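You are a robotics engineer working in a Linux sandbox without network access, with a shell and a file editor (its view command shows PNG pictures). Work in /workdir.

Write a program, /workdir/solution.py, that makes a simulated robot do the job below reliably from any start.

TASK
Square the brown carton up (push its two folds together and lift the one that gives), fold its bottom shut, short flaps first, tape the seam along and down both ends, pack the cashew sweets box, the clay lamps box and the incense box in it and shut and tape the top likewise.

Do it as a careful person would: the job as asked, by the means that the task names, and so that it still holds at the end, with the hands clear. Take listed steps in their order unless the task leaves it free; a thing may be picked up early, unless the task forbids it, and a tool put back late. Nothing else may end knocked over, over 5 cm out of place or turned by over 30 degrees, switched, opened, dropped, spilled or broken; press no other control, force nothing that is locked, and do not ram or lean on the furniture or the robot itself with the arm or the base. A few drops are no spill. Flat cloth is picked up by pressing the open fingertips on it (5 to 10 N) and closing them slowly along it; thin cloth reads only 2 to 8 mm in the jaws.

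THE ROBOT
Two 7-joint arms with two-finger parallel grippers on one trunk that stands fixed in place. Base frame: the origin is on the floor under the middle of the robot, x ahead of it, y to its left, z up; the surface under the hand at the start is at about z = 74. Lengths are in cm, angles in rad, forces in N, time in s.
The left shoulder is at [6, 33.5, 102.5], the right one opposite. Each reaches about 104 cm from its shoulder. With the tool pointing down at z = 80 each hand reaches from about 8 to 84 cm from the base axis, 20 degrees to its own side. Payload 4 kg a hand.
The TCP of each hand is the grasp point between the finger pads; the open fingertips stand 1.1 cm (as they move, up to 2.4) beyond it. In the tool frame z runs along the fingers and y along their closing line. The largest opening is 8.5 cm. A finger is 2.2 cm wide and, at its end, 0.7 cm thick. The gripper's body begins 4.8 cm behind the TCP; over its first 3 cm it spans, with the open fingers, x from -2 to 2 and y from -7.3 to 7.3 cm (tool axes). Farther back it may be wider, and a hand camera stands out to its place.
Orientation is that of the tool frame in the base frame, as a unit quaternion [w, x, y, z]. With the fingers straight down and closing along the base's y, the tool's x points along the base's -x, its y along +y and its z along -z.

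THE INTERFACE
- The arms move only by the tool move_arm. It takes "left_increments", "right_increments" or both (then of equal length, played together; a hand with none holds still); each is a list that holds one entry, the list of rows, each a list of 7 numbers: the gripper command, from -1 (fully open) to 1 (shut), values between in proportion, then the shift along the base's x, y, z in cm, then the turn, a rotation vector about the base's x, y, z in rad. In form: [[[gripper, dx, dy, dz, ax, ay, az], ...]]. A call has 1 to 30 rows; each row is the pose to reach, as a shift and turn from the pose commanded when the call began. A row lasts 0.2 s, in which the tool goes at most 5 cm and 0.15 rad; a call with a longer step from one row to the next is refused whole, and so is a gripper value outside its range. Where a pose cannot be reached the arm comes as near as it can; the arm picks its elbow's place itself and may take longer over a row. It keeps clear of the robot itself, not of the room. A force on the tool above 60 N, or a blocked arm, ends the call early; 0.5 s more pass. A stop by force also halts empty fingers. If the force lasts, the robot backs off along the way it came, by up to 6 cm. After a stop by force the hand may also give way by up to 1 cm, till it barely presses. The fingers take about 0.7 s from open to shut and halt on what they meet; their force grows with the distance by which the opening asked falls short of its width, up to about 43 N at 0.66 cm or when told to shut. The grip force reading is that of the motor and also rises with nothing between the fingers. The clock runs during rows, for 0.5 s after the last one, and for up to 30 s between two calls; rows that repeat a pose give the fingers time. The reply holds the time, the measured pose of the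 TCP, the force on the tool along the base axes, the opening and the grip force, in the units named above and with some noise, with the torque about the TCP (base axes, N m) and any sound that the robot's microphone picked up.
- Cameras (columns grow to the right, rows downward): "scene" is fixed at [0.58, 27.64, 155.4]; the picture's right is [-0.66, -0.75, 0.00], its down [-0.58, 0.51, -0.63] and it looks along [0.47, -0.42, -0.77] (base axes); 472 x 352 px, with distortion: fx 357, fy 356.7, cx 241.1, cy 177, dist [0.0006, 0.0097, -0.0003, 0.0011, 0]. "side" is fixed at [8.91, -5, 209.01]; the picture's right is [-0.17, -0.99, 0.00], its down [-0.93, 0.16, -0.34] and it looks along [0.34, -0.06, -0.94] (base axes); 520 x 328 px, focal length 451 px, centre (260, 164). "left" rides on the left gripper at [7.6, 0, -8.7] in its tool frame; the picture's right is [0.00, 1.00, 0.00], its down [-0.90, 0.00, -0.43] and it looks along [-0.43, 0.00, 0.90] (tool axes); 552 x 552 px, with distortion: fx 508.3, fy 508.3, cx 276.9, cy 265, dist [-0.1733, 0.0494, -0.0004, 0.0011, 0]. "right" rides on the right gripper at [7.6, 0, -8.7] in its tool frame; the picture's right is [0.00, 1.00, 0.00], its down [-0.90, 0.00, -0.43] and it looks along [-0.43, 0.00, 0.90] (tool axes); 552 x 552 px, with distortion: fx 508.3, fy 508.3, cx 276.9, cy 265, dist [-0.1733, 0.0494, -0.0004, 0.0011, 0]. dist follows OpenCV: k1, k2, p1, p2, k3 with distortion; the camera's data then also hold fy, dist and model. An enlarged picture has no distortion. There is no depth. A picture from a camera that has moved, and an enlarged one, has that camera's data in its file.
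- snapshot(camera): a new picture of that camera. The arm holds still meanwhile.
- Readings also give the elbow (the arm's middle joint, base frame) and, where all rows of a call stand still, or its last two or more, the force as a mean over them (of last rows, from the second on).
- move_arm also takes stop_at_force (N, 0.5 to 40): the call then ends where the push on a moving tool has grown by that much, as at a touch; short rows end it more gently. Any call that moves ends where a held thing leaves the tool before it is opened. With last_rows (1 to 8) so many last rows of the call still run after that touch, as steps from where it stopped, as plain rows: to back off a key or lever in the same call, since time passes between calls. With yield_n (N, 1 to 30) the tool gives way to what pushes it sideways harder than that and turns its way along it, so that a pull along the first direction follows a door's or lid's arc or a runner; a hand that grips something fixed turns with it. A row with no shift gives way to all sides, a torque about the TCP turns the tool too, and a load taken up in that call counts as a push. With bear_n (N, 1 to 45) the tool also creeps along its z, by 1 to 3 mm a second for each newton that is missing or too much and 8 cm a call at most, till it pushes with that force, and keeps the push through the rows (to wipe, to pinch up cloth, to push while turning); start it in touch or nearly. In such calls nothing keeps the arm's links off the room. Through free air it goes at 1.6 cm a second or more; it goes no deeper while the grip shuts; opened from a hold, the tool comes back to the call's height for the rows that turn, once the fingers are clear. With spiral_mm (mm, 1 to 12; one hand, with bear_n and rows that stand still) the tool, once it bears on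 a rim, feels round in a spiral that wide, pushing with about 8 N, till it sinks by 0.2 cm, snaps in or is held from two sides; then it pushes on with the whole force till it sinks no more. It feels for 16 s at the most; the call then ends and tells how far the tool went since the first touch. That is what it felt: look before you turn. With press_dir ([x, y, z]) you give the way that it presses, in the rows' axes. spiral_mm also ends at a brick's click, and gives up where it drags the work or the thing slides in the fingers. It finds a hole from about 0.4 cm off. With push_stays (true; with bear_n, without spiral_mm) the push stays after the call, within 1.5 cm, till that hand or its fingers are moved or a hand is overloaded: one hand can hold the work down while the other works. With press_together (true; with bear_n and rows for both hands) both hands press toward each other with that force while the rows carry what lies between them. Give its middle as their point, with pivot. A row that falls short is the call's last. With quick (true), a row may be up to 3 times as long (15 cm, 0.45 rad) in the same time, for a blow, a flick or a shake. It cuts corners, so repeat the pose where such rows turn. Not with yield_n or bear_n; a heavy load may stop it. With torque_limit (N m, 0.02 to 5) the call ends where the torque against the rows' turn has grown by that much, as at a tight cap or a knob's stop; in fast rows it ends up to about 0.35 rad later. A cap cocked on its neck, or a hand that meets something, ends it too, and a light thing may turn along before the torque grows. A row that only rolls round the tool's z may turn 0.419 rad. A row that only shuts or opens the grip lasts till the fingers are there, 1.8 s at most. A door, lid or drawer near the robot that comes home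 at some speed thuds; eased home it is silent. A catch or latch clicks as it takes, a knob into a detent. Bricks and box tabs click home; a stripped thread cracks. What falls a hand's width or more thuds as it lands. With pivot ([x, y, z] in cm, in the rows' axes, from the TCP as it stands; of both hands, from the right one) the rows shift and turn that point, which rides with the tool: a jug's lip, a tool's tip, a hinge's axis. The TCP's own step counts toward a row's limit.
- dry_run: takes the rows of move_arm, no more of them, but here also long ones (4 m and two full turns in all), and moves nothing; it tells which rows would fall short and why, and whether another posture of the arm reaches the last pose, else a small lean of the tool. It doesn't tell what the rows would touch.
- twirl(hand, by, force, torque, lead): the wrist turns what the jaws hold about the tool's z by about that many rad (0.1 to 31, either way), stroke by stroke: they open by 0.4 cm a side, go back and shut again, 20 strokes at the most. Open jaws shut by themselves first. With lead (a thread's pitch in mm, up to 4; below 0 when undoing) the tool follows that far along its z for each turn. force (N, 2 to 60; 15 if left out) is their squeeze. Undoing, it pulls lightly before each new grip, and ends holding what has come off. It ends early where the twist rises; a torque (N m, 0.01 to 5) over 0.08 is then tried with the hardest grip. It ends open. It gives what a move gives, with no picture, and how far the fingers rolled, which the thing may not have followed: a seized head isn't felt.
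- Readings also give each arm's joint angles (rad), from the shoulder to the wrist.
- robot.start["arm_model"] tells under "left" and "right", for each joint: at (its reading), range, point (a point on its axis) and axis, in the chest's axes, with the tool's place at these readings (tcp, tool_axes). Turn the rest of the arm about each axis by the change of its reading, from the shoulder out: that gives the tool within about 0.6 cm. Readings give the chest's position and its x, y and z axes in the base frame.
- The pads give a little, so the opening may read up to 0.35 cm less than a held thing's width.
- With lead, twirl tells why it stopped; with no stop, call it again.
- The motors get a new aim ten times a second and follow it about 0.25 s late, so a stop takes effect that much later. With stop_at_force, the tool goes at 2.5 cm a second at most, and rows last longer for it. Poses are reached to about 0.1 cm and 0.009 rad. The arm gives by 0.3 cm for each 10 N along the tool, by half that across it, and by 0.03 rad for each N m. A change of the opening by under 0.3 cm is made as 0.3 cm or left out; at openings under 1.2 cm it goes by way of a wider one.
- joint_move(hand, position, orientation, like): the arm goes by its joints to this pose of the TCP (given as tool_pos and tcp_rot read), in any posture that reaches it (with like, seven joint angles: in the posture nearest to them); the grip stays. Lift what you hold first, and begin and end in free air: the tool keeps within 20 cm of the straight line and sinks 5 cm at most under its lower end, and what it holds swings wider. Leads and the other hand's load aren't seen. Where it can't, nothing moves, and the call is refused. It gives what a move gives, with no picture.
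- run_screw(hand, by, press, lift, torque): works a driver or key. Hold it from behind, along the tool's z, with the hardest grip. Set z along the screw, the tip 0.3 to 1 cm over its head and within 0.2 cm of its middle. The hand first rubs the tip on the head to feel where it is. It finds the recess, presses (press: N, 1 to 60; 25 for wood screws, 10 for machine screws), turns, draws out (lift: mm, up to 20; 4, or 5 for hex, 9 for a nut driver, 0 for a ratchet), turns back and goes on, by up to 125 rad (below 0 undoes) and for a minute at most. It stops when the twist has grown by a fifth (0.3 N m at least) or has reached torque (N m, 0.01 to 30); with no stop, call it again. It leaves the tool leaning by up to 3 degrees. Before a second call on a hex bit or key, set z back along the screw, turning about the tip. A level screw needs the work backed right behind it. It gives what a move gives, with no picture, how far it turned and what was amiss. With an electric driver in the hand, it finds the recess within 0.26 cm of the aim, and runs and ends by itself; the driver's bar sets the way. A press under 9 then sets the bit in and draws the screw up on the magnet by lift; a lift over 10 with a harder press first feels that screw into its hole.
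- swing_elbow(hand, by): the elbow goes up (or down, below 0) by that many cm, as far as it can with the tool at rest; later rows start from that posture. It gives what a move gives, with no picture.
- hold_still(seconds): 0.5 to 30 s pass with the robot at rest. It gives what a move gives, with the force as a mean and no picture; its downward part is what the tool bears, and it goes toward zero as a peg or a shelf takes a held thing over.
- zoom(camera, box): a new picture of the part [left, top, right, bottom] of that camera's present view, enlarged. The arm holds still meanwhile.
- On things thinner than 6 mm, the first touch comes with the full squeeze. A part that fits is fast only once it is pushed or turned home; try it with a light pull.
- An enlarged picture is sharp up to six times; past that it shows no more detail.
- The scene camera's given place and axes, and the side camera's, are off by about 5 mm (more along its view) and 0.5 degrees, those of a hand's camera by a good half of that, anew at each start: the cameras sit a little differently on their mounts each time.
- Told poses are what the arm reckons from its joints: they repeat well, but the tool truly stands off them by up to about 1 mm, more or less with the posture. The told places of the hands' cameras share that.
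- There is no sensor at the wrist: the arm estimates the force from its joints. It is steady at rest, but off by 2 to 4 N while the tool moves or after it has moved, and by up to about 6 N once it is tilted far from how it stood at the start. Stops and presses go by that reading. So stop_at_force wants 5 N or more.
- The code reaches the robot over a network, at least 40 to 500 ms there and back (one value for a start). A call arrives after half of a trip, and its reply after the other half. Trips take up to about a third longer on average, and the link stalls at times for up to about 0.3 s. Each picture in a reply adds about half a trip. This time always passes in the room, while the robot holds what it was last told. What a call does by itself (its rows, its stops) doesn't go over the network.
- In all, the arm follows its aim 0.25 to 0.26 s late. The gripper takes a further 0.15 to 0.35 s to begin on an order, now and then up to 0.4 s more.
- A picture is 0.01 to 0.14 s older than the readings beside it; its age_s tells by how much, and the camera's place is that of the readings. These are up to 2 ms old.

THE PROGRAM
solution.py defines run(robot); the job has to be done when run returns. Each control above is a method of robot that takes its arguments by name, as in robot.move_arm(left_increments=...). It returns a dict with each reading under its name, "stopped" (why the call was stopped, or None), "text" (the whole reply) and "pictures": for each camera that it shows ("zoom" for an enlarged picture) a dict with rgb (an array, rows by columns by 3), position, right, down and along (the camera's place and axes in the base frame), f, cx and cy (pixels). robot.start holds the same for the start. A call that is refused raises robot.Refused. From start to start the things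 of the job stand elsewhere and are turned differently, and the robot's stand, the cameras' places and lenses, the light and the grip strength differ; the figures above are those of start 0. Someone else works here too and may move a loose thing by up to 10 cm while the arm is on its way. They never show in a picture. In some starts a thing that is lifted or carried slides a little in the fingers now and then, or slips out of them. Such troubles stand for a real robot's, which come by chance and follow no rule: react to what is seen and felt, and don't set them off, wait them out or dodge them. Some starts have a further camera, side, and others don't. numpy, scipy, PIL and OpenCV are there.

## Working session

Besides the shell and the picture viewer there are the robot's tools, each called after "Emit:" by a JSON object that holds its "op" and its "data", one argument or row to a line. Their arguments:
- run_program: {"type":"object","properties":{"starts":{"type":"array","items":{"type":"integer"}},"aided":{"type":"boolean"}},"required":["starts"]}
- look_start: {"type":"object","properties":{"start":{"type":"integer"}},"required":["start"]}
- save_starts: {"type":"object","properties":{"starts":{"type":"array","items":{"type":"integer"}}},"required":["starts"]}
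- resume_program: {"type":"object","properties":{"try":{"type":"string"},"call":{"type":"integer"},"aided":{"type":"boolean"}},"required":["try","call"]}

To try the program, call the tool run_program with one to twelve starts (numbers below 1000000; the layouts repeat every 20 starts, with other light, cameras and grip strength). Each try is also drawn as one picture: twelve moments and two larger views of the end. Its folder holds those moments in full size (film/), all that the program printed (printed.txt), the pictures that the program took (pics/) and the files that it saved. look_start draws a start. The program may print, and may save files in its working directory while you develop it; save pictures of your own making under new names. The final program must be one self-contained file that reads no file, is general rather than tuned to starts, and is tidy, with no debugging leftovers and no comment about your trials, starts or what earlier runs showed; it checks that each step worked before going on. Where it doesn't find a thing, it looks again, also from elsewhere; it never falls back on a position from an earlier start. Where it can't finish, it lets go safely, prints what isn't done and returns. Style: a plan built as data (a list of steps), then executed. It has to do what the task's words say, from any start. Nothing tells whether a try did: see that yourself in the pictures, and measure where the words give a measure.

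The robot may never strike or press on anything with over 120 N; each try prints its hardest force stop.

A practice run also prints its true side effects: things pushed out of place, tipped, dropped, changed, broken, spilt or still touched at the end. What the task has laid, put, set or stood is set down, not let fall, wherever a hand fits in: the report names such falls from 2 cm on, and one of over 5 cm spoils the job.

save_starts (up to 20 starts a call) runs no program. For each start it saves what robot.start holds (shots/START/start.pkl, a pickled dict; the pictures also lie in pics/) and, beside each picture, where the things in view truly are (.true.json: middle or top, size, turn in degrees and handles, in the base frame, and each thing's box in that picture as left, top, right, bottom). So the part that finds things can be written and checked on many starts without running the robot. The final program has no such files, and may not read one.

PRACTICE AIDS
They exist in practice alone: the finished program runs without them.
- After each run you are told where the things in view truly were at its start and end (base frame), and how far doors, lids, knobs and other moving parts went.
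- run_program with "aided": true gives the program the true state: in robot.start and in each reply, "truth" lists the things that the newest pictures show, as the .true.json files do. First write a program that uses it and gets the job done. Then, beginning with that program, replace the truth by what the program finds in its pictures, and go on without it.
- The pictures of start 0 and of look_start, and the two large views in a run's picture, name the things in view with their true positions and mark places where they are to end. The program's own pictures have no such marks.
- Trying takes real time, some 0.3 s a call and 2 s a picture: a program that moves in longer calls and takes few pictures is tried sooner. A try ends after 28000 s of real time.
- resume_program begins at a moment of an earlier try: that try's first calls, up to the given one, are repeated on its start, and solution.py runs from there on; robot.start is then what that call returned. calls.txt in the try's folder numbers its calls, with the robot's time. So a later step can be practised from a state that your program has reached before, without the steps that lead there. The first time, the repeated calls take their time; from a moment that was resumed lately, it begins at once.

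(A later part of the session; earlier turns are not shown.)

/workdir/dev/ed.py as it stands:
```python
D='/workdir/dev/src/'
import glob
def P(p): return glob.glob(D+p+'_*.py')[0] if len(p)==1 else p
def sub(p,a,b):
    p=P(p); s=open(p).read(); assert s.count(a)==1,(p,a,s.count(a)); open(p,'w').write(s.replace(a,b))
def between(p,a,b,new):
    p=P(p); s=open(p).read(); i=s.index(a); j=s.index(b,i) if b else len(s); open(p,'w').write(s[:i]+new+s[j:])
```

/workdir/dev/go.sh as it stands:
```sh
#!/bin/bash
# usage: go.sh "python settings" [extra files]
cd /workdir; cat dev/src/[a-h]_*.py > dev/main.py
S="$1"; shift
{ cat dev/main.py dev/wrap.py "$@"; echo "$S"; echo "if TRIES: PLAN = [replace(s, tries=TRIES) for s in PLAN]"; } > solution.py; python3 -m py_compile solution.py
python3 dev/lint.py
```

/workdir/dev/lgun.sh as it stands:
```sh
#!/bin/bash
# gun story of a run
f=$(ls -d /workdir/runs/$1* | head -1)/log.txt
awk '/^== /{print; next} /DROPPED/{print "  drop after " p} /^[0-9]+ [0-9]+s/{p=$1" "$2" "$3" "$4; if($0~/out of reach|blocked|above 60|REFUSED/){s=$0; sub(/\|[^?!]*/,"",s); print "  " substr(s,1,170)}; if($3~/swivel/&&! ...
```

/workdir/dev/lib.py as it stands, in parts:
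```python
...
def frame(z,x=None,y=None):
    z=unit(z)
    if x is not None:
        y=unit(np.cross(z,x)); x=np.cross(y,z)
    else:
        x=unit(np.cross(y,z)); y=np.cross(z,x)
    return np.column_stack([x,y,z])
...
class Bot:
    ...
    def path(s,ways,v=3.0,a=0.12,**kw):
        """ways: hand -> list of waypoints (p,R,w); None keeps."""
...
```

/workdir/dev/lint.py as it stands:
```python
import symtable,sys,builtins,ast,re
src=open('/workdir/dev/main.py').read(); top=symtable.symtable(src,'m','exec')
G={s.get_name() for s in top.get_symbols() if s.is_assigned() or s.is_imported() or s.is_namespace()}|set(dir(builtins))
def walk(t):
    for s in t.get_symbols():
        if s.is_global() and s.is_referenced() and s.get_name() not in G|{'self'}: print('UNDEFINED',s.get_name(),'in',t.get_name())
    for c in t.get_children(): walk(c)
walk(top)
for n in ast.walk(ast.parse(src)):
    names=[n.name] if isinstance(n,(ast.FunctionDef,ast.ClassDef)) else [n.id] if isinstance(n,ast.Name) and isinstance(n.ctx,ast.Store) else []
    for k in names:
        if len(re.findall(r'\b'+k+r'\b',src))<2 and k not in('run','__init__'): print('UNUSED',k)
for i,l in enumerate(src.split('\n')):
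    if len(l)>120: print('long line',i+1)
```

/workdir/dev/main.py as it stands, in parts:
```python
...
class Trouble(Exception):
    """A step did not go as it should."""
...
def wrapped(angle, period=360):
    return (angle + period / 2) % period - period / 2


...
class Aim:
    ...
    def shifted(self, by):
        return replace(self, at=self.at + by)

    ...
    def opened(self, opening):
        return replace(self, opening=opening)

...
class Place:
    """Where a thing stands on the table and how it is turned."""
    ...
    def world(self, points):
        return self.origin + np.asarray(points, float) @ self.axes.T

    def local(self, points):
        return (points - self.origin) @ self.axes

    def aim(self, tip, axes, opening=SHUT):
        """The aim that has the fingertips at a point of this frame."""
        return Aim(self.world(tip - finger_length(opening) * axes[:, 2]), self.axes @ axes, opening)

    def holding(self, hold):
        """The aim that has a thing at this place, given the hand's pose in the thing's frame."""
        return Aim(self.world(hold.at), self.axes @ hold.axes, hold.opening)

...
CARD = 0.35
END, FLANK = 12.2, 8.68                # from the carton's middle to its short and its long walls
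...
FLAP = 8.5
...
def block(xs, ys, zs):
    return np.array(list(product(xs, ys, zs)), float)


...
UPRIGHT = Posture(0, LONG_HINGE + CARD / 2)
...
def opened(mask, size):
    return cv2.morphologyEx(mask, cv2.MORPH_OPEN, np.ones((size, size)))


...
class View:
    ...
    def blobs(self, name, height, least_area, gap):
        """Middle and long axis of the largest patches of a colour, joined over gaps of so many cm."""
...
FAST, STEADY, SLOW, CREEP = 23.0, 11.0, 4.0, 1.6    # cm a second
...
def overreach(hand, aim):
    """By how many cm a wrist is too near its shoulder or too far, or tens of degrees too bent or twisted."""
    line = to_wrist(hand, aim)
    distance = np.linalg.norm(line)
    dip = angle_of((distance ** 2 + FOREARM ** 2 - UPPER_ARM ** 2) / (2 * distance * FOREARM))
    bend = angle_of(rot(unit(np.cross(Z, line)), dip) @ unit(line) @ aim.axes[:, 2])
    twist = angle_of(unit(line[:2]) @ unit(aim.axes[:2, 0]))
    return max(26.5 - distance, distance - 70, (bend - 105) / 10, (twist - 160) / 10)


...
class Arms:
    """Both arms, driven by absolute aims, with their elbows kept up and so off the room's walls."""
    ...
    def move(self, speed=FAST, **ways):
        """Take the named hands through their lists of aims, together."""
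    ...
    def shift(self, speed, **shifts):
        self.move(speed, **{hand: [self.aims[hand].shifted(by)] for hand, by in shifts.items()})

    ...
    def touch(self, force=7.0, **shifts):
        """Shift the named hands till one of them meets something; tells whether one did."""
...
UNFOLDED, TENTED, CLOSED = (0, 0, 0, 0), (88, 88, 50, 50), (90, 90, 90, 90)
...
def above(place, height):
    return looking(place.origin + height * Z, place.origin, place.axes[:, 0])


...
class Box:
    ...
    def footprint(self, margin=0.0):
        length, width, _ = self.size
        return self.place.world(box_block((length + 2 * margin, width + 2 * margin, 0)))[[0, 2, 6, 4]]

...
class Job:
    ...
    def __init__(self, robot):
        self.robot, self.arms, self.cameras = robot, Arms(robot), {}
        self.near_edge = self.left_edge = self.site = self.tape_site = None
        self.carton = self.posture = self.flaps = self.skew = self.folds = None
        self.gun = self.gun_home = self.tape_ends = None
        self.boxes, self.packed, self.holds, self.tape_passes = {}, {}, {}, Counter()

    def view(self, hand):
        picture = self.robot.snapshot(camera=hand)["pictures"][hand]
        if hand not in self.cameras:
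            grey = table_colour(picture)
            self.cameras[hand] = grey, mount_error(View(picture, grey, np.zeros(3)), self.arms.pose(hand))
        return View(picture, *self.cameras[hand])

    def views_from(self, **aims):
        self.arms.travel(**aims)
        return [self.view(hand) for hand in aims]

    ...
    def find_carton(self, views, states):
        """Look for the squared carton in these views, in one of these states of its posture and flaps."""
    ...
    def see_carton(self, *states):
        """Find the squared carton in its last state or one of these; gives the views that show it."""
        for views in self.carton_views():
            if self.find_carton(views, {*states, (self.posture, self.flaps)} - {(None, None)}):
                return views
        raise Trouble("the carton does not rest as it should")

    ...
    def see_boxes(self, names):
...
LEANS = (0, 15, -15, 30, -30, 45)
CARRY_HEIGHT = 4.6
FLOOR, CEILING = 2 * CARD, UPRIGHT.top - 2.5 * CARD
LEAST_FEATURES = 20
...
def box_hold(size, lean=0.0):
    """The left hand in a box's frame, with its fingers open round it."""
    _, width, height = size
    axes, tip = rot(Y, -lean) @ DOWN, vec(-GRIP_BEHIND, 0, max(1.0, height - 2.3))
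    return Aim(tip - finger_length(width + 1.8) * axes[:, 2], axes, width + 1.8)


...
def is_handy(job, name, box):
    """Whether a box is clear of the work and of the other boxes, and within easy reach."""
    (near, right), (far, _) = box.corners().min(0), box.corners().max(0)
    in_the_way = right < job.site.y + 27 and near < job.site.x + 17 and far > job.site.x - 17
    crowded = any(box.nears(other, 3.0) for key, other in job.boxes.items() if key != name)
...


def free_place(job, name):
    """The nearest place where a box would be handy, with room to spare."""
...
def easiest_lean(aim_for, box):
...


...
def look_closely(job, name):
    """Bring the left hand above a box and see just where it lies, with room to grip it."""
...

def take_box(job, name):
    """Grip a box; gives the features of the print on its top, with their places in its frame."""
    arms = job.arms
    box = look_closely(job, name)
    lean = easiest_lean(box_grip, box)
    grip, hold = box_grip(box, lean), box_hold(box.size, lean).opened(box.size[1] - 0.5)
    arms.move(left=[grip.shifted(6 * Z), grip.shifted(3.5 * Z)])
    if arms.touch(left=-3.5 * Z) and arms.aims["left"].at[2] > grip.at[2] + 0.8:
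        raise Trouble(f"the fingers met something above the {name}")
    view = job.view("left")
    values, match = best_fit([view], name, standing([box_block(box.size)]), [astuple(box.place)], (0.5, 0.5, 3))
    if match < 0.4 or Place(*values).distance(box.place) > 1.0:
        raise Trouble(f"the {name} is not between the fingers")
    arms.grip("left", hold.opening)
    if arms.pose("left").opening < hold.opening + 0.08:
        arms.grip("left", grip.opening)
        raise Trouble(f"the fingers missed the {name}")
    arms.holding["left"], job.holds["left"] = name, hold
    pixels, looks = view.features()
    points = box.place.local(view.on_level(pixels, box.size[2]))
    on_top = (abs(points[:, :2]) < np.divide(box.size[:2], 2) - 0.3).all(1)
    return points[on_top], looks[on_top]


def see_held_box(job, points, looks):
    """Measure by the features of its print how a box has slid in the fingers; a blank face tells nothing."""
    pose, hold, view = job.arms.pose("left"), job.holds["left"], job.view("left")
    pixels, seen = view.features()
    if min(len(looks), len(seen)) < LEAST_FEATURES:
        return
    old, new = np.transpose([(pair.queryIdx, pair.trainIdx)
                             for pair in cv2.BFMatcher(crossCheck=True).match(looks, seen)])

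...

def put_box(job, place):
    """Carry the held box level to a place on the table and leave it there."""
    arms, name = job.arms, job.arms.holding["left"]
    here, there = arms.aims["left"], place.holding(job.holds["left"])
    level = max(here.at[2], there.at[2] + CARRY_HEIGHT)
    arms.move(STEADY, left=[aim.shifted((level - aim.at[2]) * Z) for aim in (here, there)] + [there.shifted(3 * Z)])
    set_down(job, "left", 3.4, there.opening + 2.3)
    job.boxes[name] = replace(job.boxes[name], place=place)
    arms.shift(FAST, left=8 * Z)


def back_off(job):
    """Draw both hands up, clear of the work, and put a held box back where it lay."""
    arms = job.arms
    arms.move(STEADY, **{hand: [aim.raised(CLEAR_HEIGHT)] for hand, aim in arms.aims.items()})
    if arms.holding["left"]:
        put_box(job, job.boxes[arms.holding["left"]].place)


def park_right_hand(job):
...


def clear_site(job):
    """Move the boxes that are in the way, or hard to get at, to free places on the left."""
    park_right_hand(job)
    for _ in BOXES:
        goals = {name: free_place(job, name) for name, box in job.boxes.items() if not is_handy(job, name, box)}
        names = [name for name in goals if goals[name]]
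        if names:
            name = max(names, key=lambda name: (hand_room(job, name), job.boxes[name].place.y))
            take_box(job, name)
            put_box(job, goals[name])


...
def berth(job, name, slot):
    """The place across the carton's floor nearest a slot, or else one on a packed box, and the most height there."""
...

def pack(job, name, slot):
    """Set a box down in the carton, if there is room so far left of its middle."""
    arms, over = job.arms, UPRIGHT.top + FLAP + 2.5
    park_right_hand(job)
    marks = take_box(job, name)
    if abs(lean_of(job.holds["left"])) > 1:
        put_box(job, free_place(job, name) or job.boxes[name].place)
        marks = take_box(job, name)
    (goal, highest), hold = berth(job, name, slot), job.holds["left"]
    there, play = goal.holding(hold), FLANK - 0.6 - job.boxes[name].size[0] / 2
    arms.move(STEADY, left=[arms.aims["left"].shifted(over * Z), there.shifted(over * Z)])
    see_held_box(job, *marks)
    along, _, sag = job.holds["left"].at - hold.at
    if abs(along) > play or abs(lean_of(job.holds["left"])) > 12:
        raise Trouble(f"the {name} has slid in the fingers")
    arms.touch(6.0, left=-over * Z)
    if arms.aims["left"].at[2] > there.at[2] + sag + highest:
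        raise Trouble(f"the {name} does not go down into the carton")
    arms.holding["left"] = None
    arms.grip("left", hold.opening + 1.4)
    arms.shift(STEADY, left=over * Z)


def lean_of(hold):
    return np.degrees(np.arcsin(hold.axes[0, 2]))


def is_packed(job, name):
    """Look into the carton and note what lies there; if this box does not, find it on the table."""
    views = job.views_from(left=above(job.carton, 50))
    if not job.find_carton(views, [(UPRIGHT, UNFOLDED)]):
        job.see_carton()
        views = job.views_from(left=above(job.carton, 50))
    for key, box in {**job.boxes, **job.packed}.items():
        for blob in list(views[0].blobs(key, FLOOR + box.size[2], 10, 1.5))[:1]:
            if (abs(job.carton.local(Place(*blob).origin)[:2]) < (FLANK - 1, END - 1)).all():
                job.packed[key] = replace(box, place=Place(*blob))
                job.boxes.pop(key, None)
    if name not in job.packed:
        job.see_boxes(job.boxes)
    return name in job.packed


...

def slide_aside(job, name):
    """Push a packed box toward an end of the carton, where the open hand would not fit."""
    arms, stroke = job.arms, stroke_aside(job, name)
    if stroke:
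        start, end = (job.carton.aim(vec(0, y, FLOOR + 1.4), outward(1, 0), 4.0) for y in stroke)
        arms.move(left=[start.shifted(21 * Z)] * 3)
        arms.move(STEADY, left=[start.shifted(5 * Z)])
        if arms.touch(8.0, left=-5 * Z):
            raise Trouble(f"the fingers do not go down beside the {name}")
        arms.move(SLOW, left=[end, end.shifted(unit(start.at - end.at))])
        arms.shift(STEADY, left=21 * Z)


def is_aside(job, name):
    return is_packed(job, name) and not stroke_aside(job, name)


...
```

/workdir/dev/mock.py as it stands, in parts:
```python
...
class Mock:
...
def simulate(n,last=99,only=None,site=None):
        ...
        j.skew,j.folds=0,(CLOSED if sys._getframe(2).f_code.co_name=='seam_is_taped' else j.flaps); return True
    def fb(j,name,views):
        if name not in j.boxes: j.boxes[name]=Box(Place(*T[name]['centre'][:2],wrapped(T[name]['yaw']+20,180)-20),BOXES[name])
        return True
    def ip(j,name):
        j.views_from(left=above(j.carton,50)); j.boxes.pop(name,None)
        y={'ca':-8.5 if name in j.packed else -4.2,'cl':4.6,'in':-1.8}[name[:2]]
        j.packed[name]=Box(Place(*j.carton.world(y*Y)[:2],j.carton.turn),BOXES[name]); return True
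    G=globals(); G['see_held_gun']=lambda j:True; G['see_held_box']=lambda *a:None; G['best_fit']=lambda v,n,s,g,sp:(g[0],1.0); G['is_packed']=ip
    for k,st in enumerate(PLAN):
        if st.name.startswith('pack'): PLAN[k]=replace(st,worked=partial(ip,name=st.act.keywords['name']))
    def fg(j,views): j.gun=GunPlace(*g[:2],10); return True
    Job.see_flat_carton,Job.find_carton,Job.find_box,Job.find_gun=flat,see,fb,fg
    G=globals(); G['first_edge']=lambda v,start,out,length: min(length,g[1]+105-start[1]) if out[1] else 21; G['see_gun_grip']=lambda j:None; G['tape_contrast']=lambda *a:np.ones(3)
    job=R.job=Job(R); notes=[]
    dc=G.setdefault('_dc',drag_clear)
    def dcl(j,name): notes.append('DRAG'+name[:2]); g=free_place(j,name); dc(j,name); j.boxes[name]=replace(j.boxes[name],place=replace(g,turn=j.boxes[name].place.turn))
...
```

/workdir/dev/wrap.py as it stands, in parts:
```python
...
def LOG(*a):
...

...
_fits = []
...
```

Emit:
{"op": "resume_program", "data": {
  "try": "052_start27",
  "call": 112,
  "aided": true
}}

```text
start 27: the program ran to its end; ended at 268 s after 22 calls; force stops 0; side effects: none; picture: runs/054_start27/film.png
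truly, at the start (base frame, cm): brown carton middle [43.9, -15.2, 74.2], turned -85.0 degrees; cashew sweets box middle [32.3, 13.5, 75.7], turned -102.0 degrees; brown carton inside top [39.5, -15.6, 82.8], turned -85.0 degrees; clay lamps box middle [43.6, 14.7, 75.9], turned -98.0 degrees; incense box middle [58.7, 16.4, 75.2], turned -18.0 degrees; brown carton back wall middle [45.4, -32.2, 75.2], turned to 178.0 degrees (shut 90.0, open 0.0); brown carton back top flap middle [54.7, -31.4, 75.2], turned to 0.0 degrees (shut 90.0, open 0.0); brown carton right wall middle [45.7, -35.7, 74.5], turned to 2.0 degrees (shut 90.0, open 0.0); brown carton right top flap middle [54.6, -34.9, 74.5], turned to -0.0 degrees (shut 90.0, open 0.0); brown carton back bottom flap middle [36.0, -33.0, 75.2], turned to 0.0 degrees (shut 90.0, open 0.0); brown carton front top flap middle [53.2, -14.4, 74.2], turned to 0.0 degrees (shut 90.0, open 0.0); brown carton left wall middle [43.6, -11.7, 74.9], turned to 2.0 degrees (shut 90.0, open 0.0); brown carton left top flap middle [52.6, -11.0, 74.9], turned to 0.0 degrees (shut 90.0, open 0.0); brown carton right bottom flap middle [36.7, -36.4, 74.5], turned to -0.0 degrees (shut 90.0, open 0.0); brown carton front bottom flap middle [34.5, -16.1, 74.2], turned to 0.0 degrees (shut 90.0, open 0.0); brown carton left bottom flap middle [34.6, -12.5, 74.9], turned to 0.0 degrees (shut 90.0, open 0.0)
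truly, at the end (base frame, cm): brown carton middle [42.1, -10.8, 87.6], turned -146.0 degrees; cashew sweets box middle [42.8, 40.0, 75.7], turned 0.0 degrees; brown carton inside top [46.9, -18.0, 92.1], turned -146.0 degrees; clay lamps box middle [44.3, 25.0, 75.9], turned -90.0 degrees; incense box middle [59.4, 20.5, 75.2], turned 0.0 degrees; brown carton right bottom flap middle [40.4, -22.4, 92.5], turned to 87.4 degrees (shut 90.0, open 0.0); brown carton right wall middle [36.8, -24.8, 87.6], turned to 90.0 degrees (shut 90.0, open 0.0); brown carton back bottom flap middle [49.9, -22.5, 95.5], turned to 49.0 degrees (shut 90.0, open 0.0); red tape gun middle [43.5, -43.0, 76.9], turned -159.0 degrees; brown carton back wall middle [51.7, -25.2, 87.6], turned to 90.0 degrees (shut 90.0, open 0.0); brown carton front bottom flap middle [43.9, -13.6, 95.5], turned to 50.5 degrees (shut 90.0, open 0.0); brown carton left bottom flap middle [53.5, -13.6, 92.5], turned to 87.3 degrees (shut 90.0, open 0.0); brown carton right top flap middle [36.8, -24.8, 78.7], turned to -0.0 degrees (shut 90.0, open 0.0); brown carton back top flap middle [51.7, -25.2, 78.3], turned to 0.9 degrees (shut 90.0, open 0.0); brown carton left wall middle [57.0, -11.2, 87.6], turned to 90.0 degrees (shut 90.0, open 0.0); brown carton front top flap middle [42.1, -10.8, 78.3], turned to 0.5 degrees (shut 90.0, open 0.0)
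truly, parts that move: brown carton back wall turns from 90 (shut) to 0 (open) degrees: 178 at the start, 90 to 178 on the way, 90 at the end; brown carton back top flap turns from 90 (shut) to 0 (open) degrees: 0 at the start, 0 to 0.9 on the way, 0.9 at the end; brown carton right wall turns from 90 (shut) to 0 (open) degrees: 2 at the start, 2 to 90 on the way, 90 at the end; brown carton right top flap turns from 90 (shut) to 0 (open) degrees: -0 at the start, -0 to -0 on the way, -0 at the end; brown carton back bottom flap turns from 90 (shut) to 0 (open) degrees: 0 at the start, 0 to 49 on the way, 49 at the end; brown carton front top flap turns from 90 (shut) to 0 (open) degrees: 0 at the start, 0 to 0.5 on the way, 0.5 at the end; brown carton left wall turns from 90 (shut) to 0 (open) degrees: 2 at the start, 2 to 90 on the way, 90 at the end; brown carton left top flap turns from 90 (shut) to 0 (open) degrees: 0 at the start, 0 to 0 on the way, -0 at the end
7: drop
~~~~~~^^^^^^^^^^^^^^^^^^^^^
  File "solution.py", line 1653, in attempt
    return action(job), True
           ~~~~~~^^^^^
  File "solution.py", line 1478, in take_gun
    grasp_gun(job)
    ~~~~~~~~~^^^^^
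  File "solution.py", line 1451, in grasp_gun
    lay_gun_handy(job)
    ~~~~~~~~~~~~~^^^^^
  File "solution.py", line 1445, in lay_gun_handy
    set_gun_right(job)
    ~~~~~~~~~~~~~^^^^^
  File "solution.py", line 1427, in set_gun_right
    hold, places = min(righting_moves(job), key=lambda move: hindrance(job, *move))
                   ~~~^^^^^^^^^^^^^^^^^^^^^^^^^^^^^^^^^^^^^^^^^^^^^^^^^^^^^^^^^^^^^
  File "solution.py", line 1405, in righting_moves
    moves = [(turn, roll, pitch)] * (abs(turn) < 100) + [(share * turn, 0, gun.pitch) for share in (0.5, 0.25, 0)]
            ~~~~~~~~~~~~~~~~~~~~~~^~~~~~~~~~~~~~~~~~~
TypeError: can't multiply sequence by non-int of type 'numpy.bool'

FAILED step 7 take the tape gun for the bottom at call 134, 266.8 s
```

```bash
cd /workdir; dev/lgun.sh 054 | sed 's/ err.*//' | awk '/^    /{printf "%s ", $0; next} {printf "\n%s", $0}' | sed 's/   */ /g; s/_dropping:[0-9]* //'
```

```text
== 7 take the tape gun for the bottom
== 7 cycle 0 (43.9,-55.5,10.3)0,0 
 drop after 123 253s R(47.8,-50.0,98.2) (43.5,-43.1,-158.0)0,0 
```

```bash
cd /workdir; cat > /tmp/e.py <<'EOF'
import sys; sys.path.insert(0,'/workdir/dev')
from ed import *
sub('g','''    moves = [(turn, roll, pitch)] * (abs(turn) < 100) + [(share * turn, 0, gun.pitch) for share in (0.5, 0.25, 0)]
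''','''    moves = [(turn, roll, pitch)] if abs(turn) < 100 else []
    moves += [(share * turn, 0, gun.pitch) for share in (0.5, 0.25, 0)]
''')
EOF
python3 /tmp/e.py; cat > dev/lg2.sh <<'EOF'
#!/bin/bash
/workdir/dev/lgun.sh $1 | sed 's/ err.*//' | awk '/^    /{printf "%s ", $0; next} {printf "\n%s", $0}' | sed 's/   */ /g; s/_dropping:[0-9]* //; s/\.[0-9]\([,)]\)/\1/g'
EOF
chmod +x dev/lg2.sh; dev/go.sh "RESUME=('052_start27',112); LAST=7; SEED=2; CYCLES=12" dev/p_drop.py
```

```text
(no output)
```

Emit:
{"op": "resume_program", "data": {
  "try": "052_start27",
  "call": 112,
  "aided": true
}}

```text
start 27: the program ran to its end; ended at 1313 s after 562 calls; force stops 0; side effects: none; picture: runs/055_start27/film.png
truly, at the start (base frame, cm): brown carton middle [43.9, -15.2, 74.2], turned -85.0 degrees; cashew sweets box middle [32.3, 13.5, 75.7], turned -102.0 degrees; brown carton inside top [39.5, -15.6, 82.8], turned -85.0 degrees; clay lamps box middle [43.6, 14.7, 75.9], turned -98.0 degrees; incense box middle [58.7, 16.4, 75.2], turned -18.0 degrees; brown carton back wall middle [45.4, -32.2, 75.2], turned to 178.0 degrees (shut 90.0, open 0.0); brown carton back top flap middle [54.7, -31.4, 75.2], turned to 0.0 degrees (shut 90.0, open 0.0); brown carton right wall middle [45.7, -35.7, 74.5], turned to 2.0 degrees (shut 90.0, open 0.0); brown carton right top flap middle [54.6, -34.9, 74.5], turned to -0.0 degrees (shut 90.0, open 0.0); brown carton back bottom flap middle [36.0, -33.0, 75.2], turned to 0.0 degrees (shut 90.0, open 0.0); brown carton front top flap middle [53.2, -14.4, 74.2], turned to 0.0 degrees (shut 90.0, open 0.0); brown carton left wall middle [43.6, -11.7, 74.9], turned to 2.0 degrees (shut 90.0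, open 0.0); brown carton left top flap middle [52.6, -11.0, 74.9], turned to 0.0 degrees (shut 90.0, open 0.0); brown carton right bottom flap middle [36.7, -36.4, 74.5], turned to -0.0 degrees (shut 90.0, open 0.0); brown carton front bottom flap middle [34.5, -16.1, 74.2], turned to 0.0 degrees (shut 90.0, open 0.0); brown carton left bottom flap middle [34.6, -12.5, 74.9], turned to 0.0 degrees (shut 90.0, open 0.0)
truly, at the end (base frame, cm): brown carton middle [41.4, -10.0, 87.6], turned -145.0 degrees; cashew sweets box middle [42.8, 40.0, 75.7], turned 0.0 degrees; brown carton inside top [46.4, -17.1, 92.1], turned -145.0 degrees; clay lamps box middle [44.3, 25.0, 75.9], turned -90.0 degrees; incense box middle [59.4, 20.5, 75.2], turned 0.0 degrees; red tape gun middle [44.1, -55.3, 76.9], turned 12.0 degrees; brown carton front bottom flap middle [43.3, -12.7, 95.5], turned to 49.3 degrees (shut 90.0, open 0.0); brown carton left bottom flap middle [52.8, -12.6, 92.5], turned to 87.2 degrees (shut 90.0, open 0.0); brown carton back bottom flap middle [49.5, -21.6, 95.6], turned to 48.8 degrees (shut 90.0, open 0.0); brown carton left wall middle [56.4, -10.1, 87.6], turned to 89.9 degrees (shut 90.0, open 0.0); brown carton right bottom flap middle [40.0, -21.7, 92.5], turned to 87.2 degrees (shut 90.0, open 0.0); brown carton back wall middle [51.4, -24.2, 87.6], turned to 90.1 degrees (shut 90.0, open 0.0); brown carton right wall middle [36.4, -24.2, 87.6], turned to 89.9 degrees (shut 90.0, open 0.0); brown carton right top flap middle [36.4, -24.1, 78.7], turned to -0.0 degrees (shut 90.0, open 0.0); brown carton back top flap middle [51.4, -24.2, 78.3], turned to 0.3 degrees (shut 90.0, open 0.0); brown carton left top flap middle [56.4, -10.1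, 78.7], turned to -0.0 degrees (shut 90.0, open 0.0)
truly, parts that move: brown carton back wall turns from 90 (shut) to 0 (open) degrees: 178 at the start, 89.8 to 178 on the way, 90.1 at the end; brown carton back top flap turns from 90 (shut) to 0 (open) degrees: 0 at the start, 0 to 0.9 on the way, 0.3 at the end; brown carton right wall turns from 90 (shut) to 0 (open) degrees: 2 at the start, 2 to 90.2 on the way, 89.9 at the end; brown carton right top flap turns from 90 (shut) to 0 (open) degrees: -0 at the start, -0 to -0 on the way, -0 at the end; brown carton back bottom flap turns from 90 (shut) to 0 (open) degrees: 0 at the start, 0 to 49 on the way, 48.8 at the end; brown carton front top flap turns from 90 (shut) to 0 (open) degrees: 0 at the start, 0 to 1.5 on the way, 1.5 at the end; brown carton left wall turns from 90 (shut) to 0 (open) degrees: 2 at the start, 2 to 90.2 on the way, 89.9 at the end; brown carton left top flap turns from 90 (shut) to 0 (open) degrees: 0 at the start, 0 to 0 on the way, -0 at the end
7: drop
0 True 344
7: drop
1 True 148
9: drop
2 True 85
7: drop
3 True 60
7: drop
4 True 116
9: drop
5 True 55
7: drop
6 True 63
7: drop
7 True 116
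9: drop
8 True 55
7: drop
9 True 64
7: drop
10 True 130
9: drop
9: the tape gun slipped out of the fingers
11 True 76
done to step 7, call 674, 1312.8 s
```

```bash
cd /workdir; dev/lg2.sh 055
```

```text
== 7 take the tape gun for the bottom
== 7 cycle 0 (43,-55,10)0,0 
 drop after 123 253s R(47,-49,98) False (46,-41,-100)270,-21 (51,-59,-57)270,-21 (49,-61,-11)0,0 
== 7 cycle 1
 drop after 170 350s R(41,-45,101) False (32,-51,167)180,0 (33,-51,165)180,0 (51,-59,-105)180,0 False (44,-51,16)180,0 (54,-66,-27)270,48 (39,-66,-4)0,0 
== 7 cycle 2
 drop after 246 495s R(46,-51,96) (40,-44,-101)0,0 (40,-44,-102)0,0 (51,-60,-48)0,0 (50,-60,7)0,0 (43,-55,11)0,0 
== 7 cycle 3
 drop after 296 593s R(44,-54,94) (43,-57,21)0,0 
== 7 cycle 4
 drop after 325 645s R(45,-47,100) False (56,-38,-179)270,-21 (56,-38,-178)270,-21 (51,-60,-96)270,-21 (46,-60,-11)0,0 
== 7 cycle 5
 drop after 380 757s R(41,-57,90) (42,-58,22)0,0 (51,-59,5)0,0 (44,-55,11)0,0 
== 7 cycle 6
 drop after 419 823s R(45,-53,95) (36,-56,-5)0,0 (50,-59,5)0,0 
== 7 cycle 7
 drop after 449 876s R(38,-42,103) False (44,-32,-148)270,-21 
 463 901s R(57,-32,84) ?rq(0,1,0,0,0,2,0)e(46,-25,113) ! right hand out of reach, approached as far as the arm can: row 5 (51,-60,-80)270,-21 (49,-61,-15)0,0 
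== 7 cycle 8
 drop after 503 990s R(45,-53,94) (39,-54,-14)0,0 (51,-60,4)0,0 (44,-55,11)0,0 
== 7 cycle 9
 drop after 542 1058s R(46,-51,96) (44,-48,-28)0,0 (45,-49,-28)0,0 (51,-59,5)0,0 
== 7 cycle 10
 drop after 572 1112s R(48,-49,98) False (45,-53,177)180,0 (45,-53,176)180,0 (51,-59,-99)180,0 (49,-65,-43)270,48 
 610 1197s R(52,-67,96) ?rq(-0,1,-0,0,0,2,-0)e(35,-56,122) ! right hand out of reach, approached as far as the arm can: row (48,-61,-21)0,0 
== 7 cycle 11
 drop after 632 1241s R(42,-56,91) (44,-63,53)0,0 (51,-60,5)0,0 (50,-63,15)0,0 (44,-55,11)0,0 
```

```bash
cd /workdir; python3 - <<'EOF'
import sys; sys.path.insert(0,'/workdir/dev')
from ed import *
sub('c','(bend - 105) / 10','(bend - 95) / 10')
EOF
cat > dev/p_box.py <<'EOF'

_logged_play = Arms._play
def _dropping(self, rows, **o):
    name, job = self.holding['left'], _fits[0].job
    if name and DROPS.get(name[:2]) and 'left' in rows[0] and not o and job.posture:
        ks = [k for k, r in enumerate(rows) if job.carton.local(r['left'].at)[1] < DROPS[name[:2]][0]]
        if ks:
            k = ks[0]; DROPS[name[:2]].pop(0)
            rows = (rows + rows[-1:] * 3)[:k + 3]
            rows = [{**r, 'left': r['left'].opened(r['left'].opening + 1.3)} if i >= k else r for i, r in enumerate(rows)]
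            self.holding['left'] = None
            _logged_play(self, rows); LOG('   DROPPED')
            raise Trouble('drop')
    return _logged_play(self, rows, **o)
Arms._play = _dropping
EOF
cat > dev/lbox.sh <<'EOF'
#!/bin/bash
f=$(ls -d /workdir/runs/$1* | head -1)/log.txt
awk '/^== |MOVED|packed/{print; next} /DROPPED/{print "  drop after " p} /^[0-9]+ [0-9]+s/{p=$1" "$2" "$4; c=$0; if(match(c,/ C\([^ ]*/)){c=substr(c,RSTART,RLENGTH); k=c; gsub(/\.[0-9]/,"",k); if(k!=l)print "    " $3 c; l=k}; if($0~/out of reach|blocked|above 60|REFUSED/||$3~/drag/){s=$0; sub(/\|[^?!]*/,"",s); print "  " substr(s,1,150)}}' $f
EOF
chmod +x dev/lbox.sh; dev/go.sh "RESUME=('052_start25',196); LAST=17; DROPS={'ca':[21,9],'cl':[17],'in':[15,6]}" dev/p_box.py
```

```text
(no output)
```

Emit:
{"op": "resume_program", "data": {
  "try": "052_start25",
  "call": 196,
  "aided": true
}}

```text
start 25: the program ran to its end; ended at 533 s after 54 calls; force stops 0; side effects: gift sweets was dropped, not set down; cashew sweets box was let fall 21 cm into its place; picture: runs/056_start25/film.png
truly, at the start (base frame, cm): brown carton middle [40.8, -17.3, 74.2], turned -109.0 degrees; cashew sweets box middle [27.4, 13.7, 75.7], turned -60.0 degrees; brown carton inside top [36.6, -15.9, 82.8], turned -109.0 degrees; clay lamps box middle [37.4, 5.0, 75.9], turned -89.0 degrees; incense box middle [47.5, 12.6, 75.2], turned -105.0 degrees; brown carton back top flap middle [44.1, -36.5, 75.2], turned to 0.0 degrees (shut 90.0, open 0.0); brown carton back wall middle [35.2, -33.4, 75.2], turned to 178.0 degrees (shut 90.0, open 0.0); brown carton front top flap middle [49.7, -20.4, 74.2], turned to 0.0 degrees (shut 90.0, open 0.0); brown carton left top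 flap middle [50.4, -17.0, 74.9], turned to 0.0 degrees (shut 90.0, open 0.0); carton leaflet middle [69.5, -20.3, 87.3], turned -107.0 degrees; brown carton back bottom flap middle [26.3, -30.3, 75.2], turned to 0.0 degrees (shut 90.0, open 0.0); brown carton left wall middle [42.0, -14.0, 74.9], turned to 2.0 degrees (shut 90.0, open 0.0); brown carton left bottom flap middle [33.5, -11.1, 74.9], turned to 0.0 degrees (shut 90.0, open 0.0); brown carton front bottom flap middle [31.9, -14.3, 74.2], turned to 0.0 degrees (shut 90.0, open 0.0); red tape gun middle [38.9, -60.6, 76.9], turned 10.0 degrees
truly, at the end (base frame, cm): brown carton middle [45.7, 3.6, 79.3], turned -88.0 degrees; cashew sweets box middle [35.3, 3.9, 76.1], turned 3.0 degrees; brown carton inside top [37.1, 3.3, 74.8], turned -88.0 degrees; clay lamps box middle [68.0, 17.6, 75.9], turned -90.0 degrees; incense box middle [59.0, 19.0, 75.2], turned -90.0 degrees; brown carton back top flap middle [28.4, 2.8, 88.6], turned to 0.6 degrees (shut 90.0, open 0.0); brown carton right top flap middle [37.5, -9.0, 88.2], turned to -0.0 degrees (shut 90.0, open 0.0); brown carton front top flap middle [45.7, 3.6, 88.6], turned to 0.4 degrees (shut 90.0, open 0.0); brown carton left top flap middle [36.5, 15.4, 88.2], turned to -0.7 degrees (shut 90.0, open 0.0); brown carton back wall middle [28.4, 2.8, 79.2], turned to 90.4 degrees (shut 90.0, open 0.0); brown carton right wall middle [37.5, -9.0, 79.2], turned to 89.6 degrees (shut 90.0, open 0.0); brown carton left wall middle [36.6, 15.4, 79.2], turned to 89.6 degrees (shut 90.0, open 0.0); brown carton right bottom flap middle [37.3, -4.6, 74.6], turned to 89.7 degrees (shut 90.0, open 0.0); brown carton back bottom flap middle [32.7, 3.0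, 74.2], turned to 90.0 degrees (shut 90.0, open 0.0); brown carton front bottom flap middle [41.4, 3.4, 74.2], turned to 90.0 degrees (shut 90.0, open 0.0); brown carton left bottom flap middle [36.8, 11.1, 74.6], turned to 89.7 degrees (shut 90.0, open 0.0)
truly, parts that move: brown carton back top flap turns from 90 (shut) to 0 (open) degrees: 0 at the start, 0 to 2.3 on the way, 0.6 at the end; brown carton back wall turns from 90 (shut) to 0 (open) degrees: 178 at the start, 45.7 to 178 on the way, 90.4 at the end; brown carton front top flap turns from 90 (shut) to 0 (open) degrees: 0 at the start, -0.4 to 1.9 on the way, 0.4 at the end; brown carton left top flap turns from 90 (shut) to 0 (open) degrees: 0 at the start, -0.7 to 0 on the way, -0.7 at the end; brown carton back bottom flap turns from 90 (shut) to 0 (open) degrees: 0 at the start, -1.5 to 90.3 on the way, 90 at the end; brown carton left wall turns from 90 (shut) to 0 (open) degrees: 2 at the start, 2 to 134.3 on the way, 89.6 at the end; brown carton left bottom flap turns from 90 (shut) to 0 (open) degrees: 0 at the start, 0 to 93.8 on the way, 89.7 at the end; brown carton front bottom flap turns from 90 (shut) to 0 (open) degrees: 0 at the start, -3.5 to 90.3 on the way, 90 at the end
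pack the cashew sweets box: drop
pack the cashew sweets box: drop
FAILED step 15 slide it aside at call 250, 532.2 s
```

```bash
cd /workdir; dev/lbox.sh 056
```

```text
== 14 pack the cashew sweets box
    _dropping:1879 C(47.3,-10.0,79.2)-90,90
   MOVED csb (44.0,28.1,75.7) (40.9,7.5,75.7) -12.0 0
  drop after 204 430s L(39.0,5.1,98.0)F(0,-1,1)w6.5
   MOVED csb (40.9,7.5,75.7) (42.2,20.7,75.7) -24.0 0
   MOVED csb (42.3,20.8,75.7) (35.9,-10.3,76.1) 5.0 180
    _dropping:1877 C(46.4,-9.5,79.3)-86,90
  drop after 224 472s L(37.2,-5.6,97.9)F(1,-1,2)w6.5
   packed csb(-1.7,0.1) err(-0.01,0.29,0.3)
== 15 slide it aside
   MOVED csb (35.9,-10.3,76.1) (35.6,-5.2,76.1) 3.0 180
    _dropping:1879 C(46.1,-5.2,79.3)-87,90
   MOVED csb (35.6,-5.2,76.1) (35.3,-0.6,76.1) 3.0 180
    _dropping:1879 C(45.8,-0.8,79.3)-87,90
   MOVED csb (35.3,-0.6,76.1) (35.3,3.9,76.1) 3.0 180
    _dropping:1879 C(45.7,3.6,79.3)-88,90
```

```bash
cd /workdir; cat > /tmp/e.py <<'EOF'
import sys; sys.path.insert(0,'/workdir/dev')
from ed import *
sub('d','''self.tape_passes = {}, {}, {}, Counter()
''','''self.tape_passes = {}, {}, {}, Counter()
        self.settled = set()    # the boxes that are not to be taken from the carton again
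''')
sub('e','''CARRY_HEIGHT = 4.6
''','''HAND_OUTLINE = np.array([(10.3, 2.2, 0), (10.3, -2.2, 0), (-4.5, 0, 0), *block((-2, 2), (-7.1, 7.1), [0])])
CARRY_HEIGHT, OVER_FLAPS = 4.6, UPRIGHT.top + FLAP + 2.5
''')
between('e','def take_box','    view = job.view("left")\n    values','''def take_box(job, name):
    box = look_closely(job, name)
    return grip_box(job, name, box, box_hold(box.size, easiest_lean(box_grip, box)), 3.5)


def inner_hold(job, name):
    """A hold on a box in the carton for which the hand fits between the walls, if there is one."""
    box = job.packed[name]
    for further_back in np.arange(0, 1.8, 0.2):
        hold = box_hold(box.size).shifted(-further_back * X)
        outline = job.carton.local(box.place.world(hold.at + HAND_OUTLINE))
        if (abs(outline[:, :2]) < (FLANK - CARD / 2, END - CARD / 2)).all():
            return hold
    return None


def retake_box(job, name):
    """Grip a box that has fallen into the carton; if that fails, it stays as it lies."""
    job.settled.add(name)
    marks = grip_box(job, name, job.packed[name], inner_hold(job, name), OVER_FLAPS)
    job.settled.remove(name)
    job.boxes[name] = job.packed.pop(name)
    return marks


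def grip_box(job, name, box, hold, drop):
    """Come down on a box and grip it; gives the features of the print on its top, with their places in its frame."""
    arms, grip, hold = job.arms, box.place.holding(hold), hold.opened(box.size[1] - 0.5)
    arms.move(left=[grip.shifted((drop + 2.5) * Z), grip.shifted(drop * Z)])
    if arms.touch(left=-drop * Z) and arms.aims["left"].at[2] > grip.at[2] + 0.8:
        raise Trouble(f"the fingers met something above the {name}")
''')
sub('e','''def put_box(job, place):
    """Carry the held box level to a place on the table and leave it there."""
    arms, name = job.arms, job.arms.holding["left"]
''','''def put_box(job):
    """Carry the held box level to a free place on the table, or else to where it lay, and leave it there."""
    arms, name = job.arms, job.arms.holding["left"]
    place = free_place(job, name) or job.boxes[name].place
''')
sub('e','''and put a held box back where it lay."""''','''and put a held box down."""''')
sub('e','''put_box(job, job.boxes[arms.holding["left"]].place)''','''put_box(job)''')
sub('e','''        goals = {name: free_place(job, name) for name, box in job.boxes.items() if not is_handy(job, name, box)}
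        names = [name for name in goals if goals[name]]
''','''        names = [name for name, box in job.boxes.items() if not is_handy(job, name, box) and free_place(job, name)]
''')
sub('e','put_box(job, goals[name])','put_box(job)')
between('e','def pack(','def lean_of','''def pack(job, name, slot):
    """Set a box down in the carton, if there is room so far left of its middle."""
    arms = job.arms
    park_right_hand(job)
    marks = retake_box(job, name) if name in job.packed else take_box(job, name)
    if abs(lean_of(job.holds["left"])) > 1:
        put_box(job)
        marks = take_box(job, name)
    (goal, highest), hold = berth(job, name, slot), job.holds["left"]
    there, play = goal.holding(hold), FLANK - 0.6 - job.boxes[name].size[0] / 2
    arms.move(STEADY, left=[aim.shifted(OVER_FLAPS * Z) for aim in (arms.aims["left"], there)])
    see_held_box(job, *marks)
    along, _, sag = job.holds["left"].at - hold.at
    if abs(along) > play or abs(lean_of(job.holds["left"])) > 12:
        raise Trouble(f"the {name} has slid in the fingers")
    arms.touch(6.0, left=-OVER_FLAPS * Z)
    if arms.aims["left"].at[2] > there.at[2] + sag + highest:
        raise Trouble(f"the {name} does not go down into the carton")
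    job.settled.add(name)
    arms.holding["left"] = None
    arms.grip("left", hold.opening + 1.4)
    arms.shift(STEADY, left=OVER_FLAPS * Z)


''')
between('e','def is_packed','def slide_aside','''def see_contents(job):
    views = job.views_from(left=above(job.carton, 50))
    if not job.find_carton(views, [(UPRIGHT, UNFOLDED)]):
        job.see_carton()
        views = job.views_from(left=above(job.carton, 50))
    for name, box in {**job.boxes, **job.packed}.items():
        for x, y, turn in list(views[0].blobs(name, FLOOR + box.size[2], 10, 1.5))[:1]:
            if (abs(job.carton.local(Place(x, y).origin)[:2]) < (FLANK - 1, END - 1)).all():
                job.packed[name] = replace(box, place=Place(x, y, wrapped(turn, 180)))
                job.boxes.pop(name, None)


def is_packed(job, name):
    """Whether a box lies in the carton, and has been set down there if the hand can get at it."""
    see_contents(job)
    if name not in job.packed:
        job.see_boxes(job.boxes)
    return name in job.packed and (name in job.settled or not inner_hold(job, name))


def stroke_aside(job, name):
    """Where along the carton a push begins and ends that makes room beside a box; None if there is no more to gain."""
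    right, *_, left = sorted(job.carton.local(job.packed[name].footprint())[:, 1])
    return (left + 2.1, left - right + 1.6 - END) if left < -0.6 and right > 1.6 - END else None


''')
sub('e','toward an end of the carton','to the right end of the carton')
sub('e','''    return is_packed(job, name) and not stroke_aside(job, name)''','''    see_contents(job)
    return not stroke_aside(job, name)''')
M='/workdir/dev/mock.py'
sub(M,"G['is_packed']=ip","G['see_contents']=lambda j:ip(j,'cashew sweets box')")
EOF
python3 /tmp/e.py; dev/go.sh "RESUME=('052_start25',196); LAST=17; DROPS={'ca':[9],'cl':[17,7],'in':[15,1]}" dev/p_box.py
```

```text
(no output)
```

Emit:
{"op": "resume_program", "data": {
  "try": "052_start25",
  "call": 196,
  "aided": true
}}

```text
start 25: the program ran to its end; ended at 594 s after 90 calls; force stops 0; side effects: gift incense was dropped, not set down; gift sweets was dropped, not set down; cashew sweets box was let fall 19 cm into its place; incense box was let fall 17 cm into its place; picture: runs/057_start25/film.png
truly, at the start (base frame, cm): brown carton middle [40.8, -17.3, 74.2], turned -109.0 degrees; cashew sweets box middle [27.4, 13.7, 75.7], turned -60.0 degrees; brown carton inside top [36.6, -15.9, 82.8], turned -109.0 degrees; clay lamps box middle [37.4, 5.0, 75.9], turned -89.0 degrees; incense box middle [47.5, 12.6, 75.2], turned -105.0 degrees; brown carton back top flap middle [44.1, -36.5, 75.2], turned to 0.0 degrees (shut 90.0, open 0.0); brown carton back wall middle [35.2, -33.4, 75.2], turned to 178.0 degrees (shut 90.0, open 0.0); brown carton front top flap middle [49.7, -20.4, 74.2], turned to 0.0 degrees (shut 90.0, open 0.0); brown carton left top flap middle [50.4, -17.0, 74.9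], turned to 0.0 degrees (shut 90.0, open 0.0); carton leaflet middle [69.5, -20.3, 87.3], turned -107.0 degrees; brown carton back bottom flap middle [26.3, -30.3, 75.2], turned to 0.0 degrees (shut 90.0, open 0.0); brown carton left wall middle [42.0, -14.0, 74.9], turned to 2.0 degrees (shut 90.0, open 0.0); brown carton left bottom flap middle [33.5, -11.1, 74.9], turned to 0.0 degrees (shut 90.0, open 0.0); brown carton front bottom flap middle [31.9, -14.3, 74.2], turned to 0.0 degrees (shut 90.0, open 0.0); red tape gun middle [38.9, -60.6, 76.9], turned 10.0 degrees
truly, at the end (base frame, cm): brown carton middle [47.4, -9.9, 79.2], turned -89.0 degrees; cashew sweets box middle [39.8, -2.7, 76.4], turned 4.0 degrees; brown carton inside top [38.7, -10.1, 74.8], turned -89.0 degrees; clay lamps box middle [38.5, -10.2, 76.3], turned 1.0 degrees; incense box middle [37.9, -10.8, 79.4], turned 0.0 degrees; brown carton back top flap middle [30.1, -10.3, 88.6], turned to 0.9 degrees (shut 90.0, open 0.0); brown carton front top flap middle [47.4, -9.9, 88.6], turned to 0.4 degrees (shut 90.0, open 0.0); brown carton left top flap middle [38.5, 2.1, 88.2], turned to 0.0 degrees (shut 90.0, open 0.0); brown carton right top flap middle [39.0, -22.3, 88.2], turned to -0.0 degrees (shut 90.0, open 0.0); brown carton back wall middle [30.0, -10.3, 79.2], turned to 90.4 degrees (shut 90.0, open 0.0); brown carton left wall middle [38.5, 2.1, 79.2], turned to 89.6 degrees (shut 90.0, open 0.0); brown carton right wall middle [38.9, -22.3, 79.2], turned to 89.6 degrees (shut 90.0, open 0.0); brown carton back bottom flap middle [34.4, -10.3, 74.2], turned to 90.1 degrees (shut 90.0, open 0.0); brown carton left bottom flap middle [38.6, -2.3, 74.5], turned to 89.8 degrees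 (shut 90.0, open 0.0); brown carton right bottom flap middle [38.8, -18.0, 74.6], turned to 89.8 degrees (shut 90.0, open 0.0); brown carton front bottom flap middle [43.1, -10.0, 74.2], turned to 90.1 degrees (shut 90.0, open 0.0)
truly, parts that move: brown carton back top flap turns from 90 (shut) to 0 (open) degrees: 0 at the start, 0 to 1 on the way, 0.9 at the end; brown carton back wall turns from 90 (shut) to 0 (open) degrees: 178 at the start, 90.4 to 178 on the way, 90.4 at the end; brown carton front top flap turns from 90 (shut) to 0 (open) degrees: 0 at the start, 0 to 0.4 on the way, 0.4 at the end; brown carton left top flap turns from 90 (shut) to 0 (open) degrees: 0 at the start, 0 to 0 on the way, 0 at the end; brown carton back bottom flap turns from 90 (shut) to 0 (open) degrees: 0 at the start, 0 to 90.2 on the way, 90.1 at the end; brown carton left wall turns from 90 (shut) to 0 (open) degrees: 2 at the start, 2 to 89.6 on the way, 89.6 at the end; brown carton left bottom flap turns from 90 (shut) to 0 (open) degrees: 0 at the start, 0 to 89.9 on the way, 89.8 at the end; brown carton front bottom flap turns from 90 (shut) to 0 (open) degrees: 0 at the start, 0 to 90.2 on the way, 90.1 at the end
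pack the cashew sweets box: drop
pack the clay lamps box: drop
pack the clay lamps box: drop
pack the incense box: drop
pack the incense box: drop
pack the incense box: the incense box is not between the fingers
done to step 17, call 286, 593.5 s
```

```bash
cd /workdir; dev/lbox.sh 057
```

```text
== 14 pack the cashew sweets box
    _dropping:1907 C(47.3,-10.0,79.2)-90,90
   MOVED csb (44.0,28.1,75.7) (39.8,-2.9,76.4) 6.0 0
    _dropping:1905 C(47.4,-9.9,79.2)-89,90
  drop after 204 431s L(37.5,-5.5,98.1)F(2,-2,1)w6.5
   packed csb(1.2,7.3) err(-0.11,0.28,-0.4)
== 15 slide it aside
   packed csb(1.2,7.3) err(-0.12,0.27,-0.3)
== 16 pack the clay lamps box
   MOVED clb (68.1,17.6,75.9) (68.7,18.5,75.9) -87.0 0
  drop after 216 449s L(68.1,19.6,88.5)F(1,-0,1)w4.7
   MOVED clb (68.8,18.5,75.9) (68.9,20.0,75.9) -92.0 0
  drop after 229 471s L(68.7,20.6,92.0)F(3,-2,2)w4.7
   packed csb(1.3,7.6) err(-0.07,0.32,-0.2) clb(-0.1,0.0) err(-0.06,0.24,-0.5)
== 17 pack the incense box
   MOVED ib (59.2,19.0,75.2) (48.5,4.4,75.2) -28.0 180
  drop after 257 533s L(44.1,0.4,98.4)F(2,-0,0)w5.1
   MOVED ib (48.5,4.4,75.2) (48.7,19.7,75.2) -33.0 180
   MOVED ib (48.7,19.9,75.2) (37.9,-10.8,79.4) 0.0 180
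  drop after 277 574s L(36.5,-10.0,98.3)F(2,-2,1)w5.0
   packed csb(1.2,7.5) err(-0.11,0.30,-0.2) clb(-0.1,-0.0) err(-0.04,0.22,-0.3) ib(-0.7,-0.5) err(-0.08,0.32,-0.5)
```

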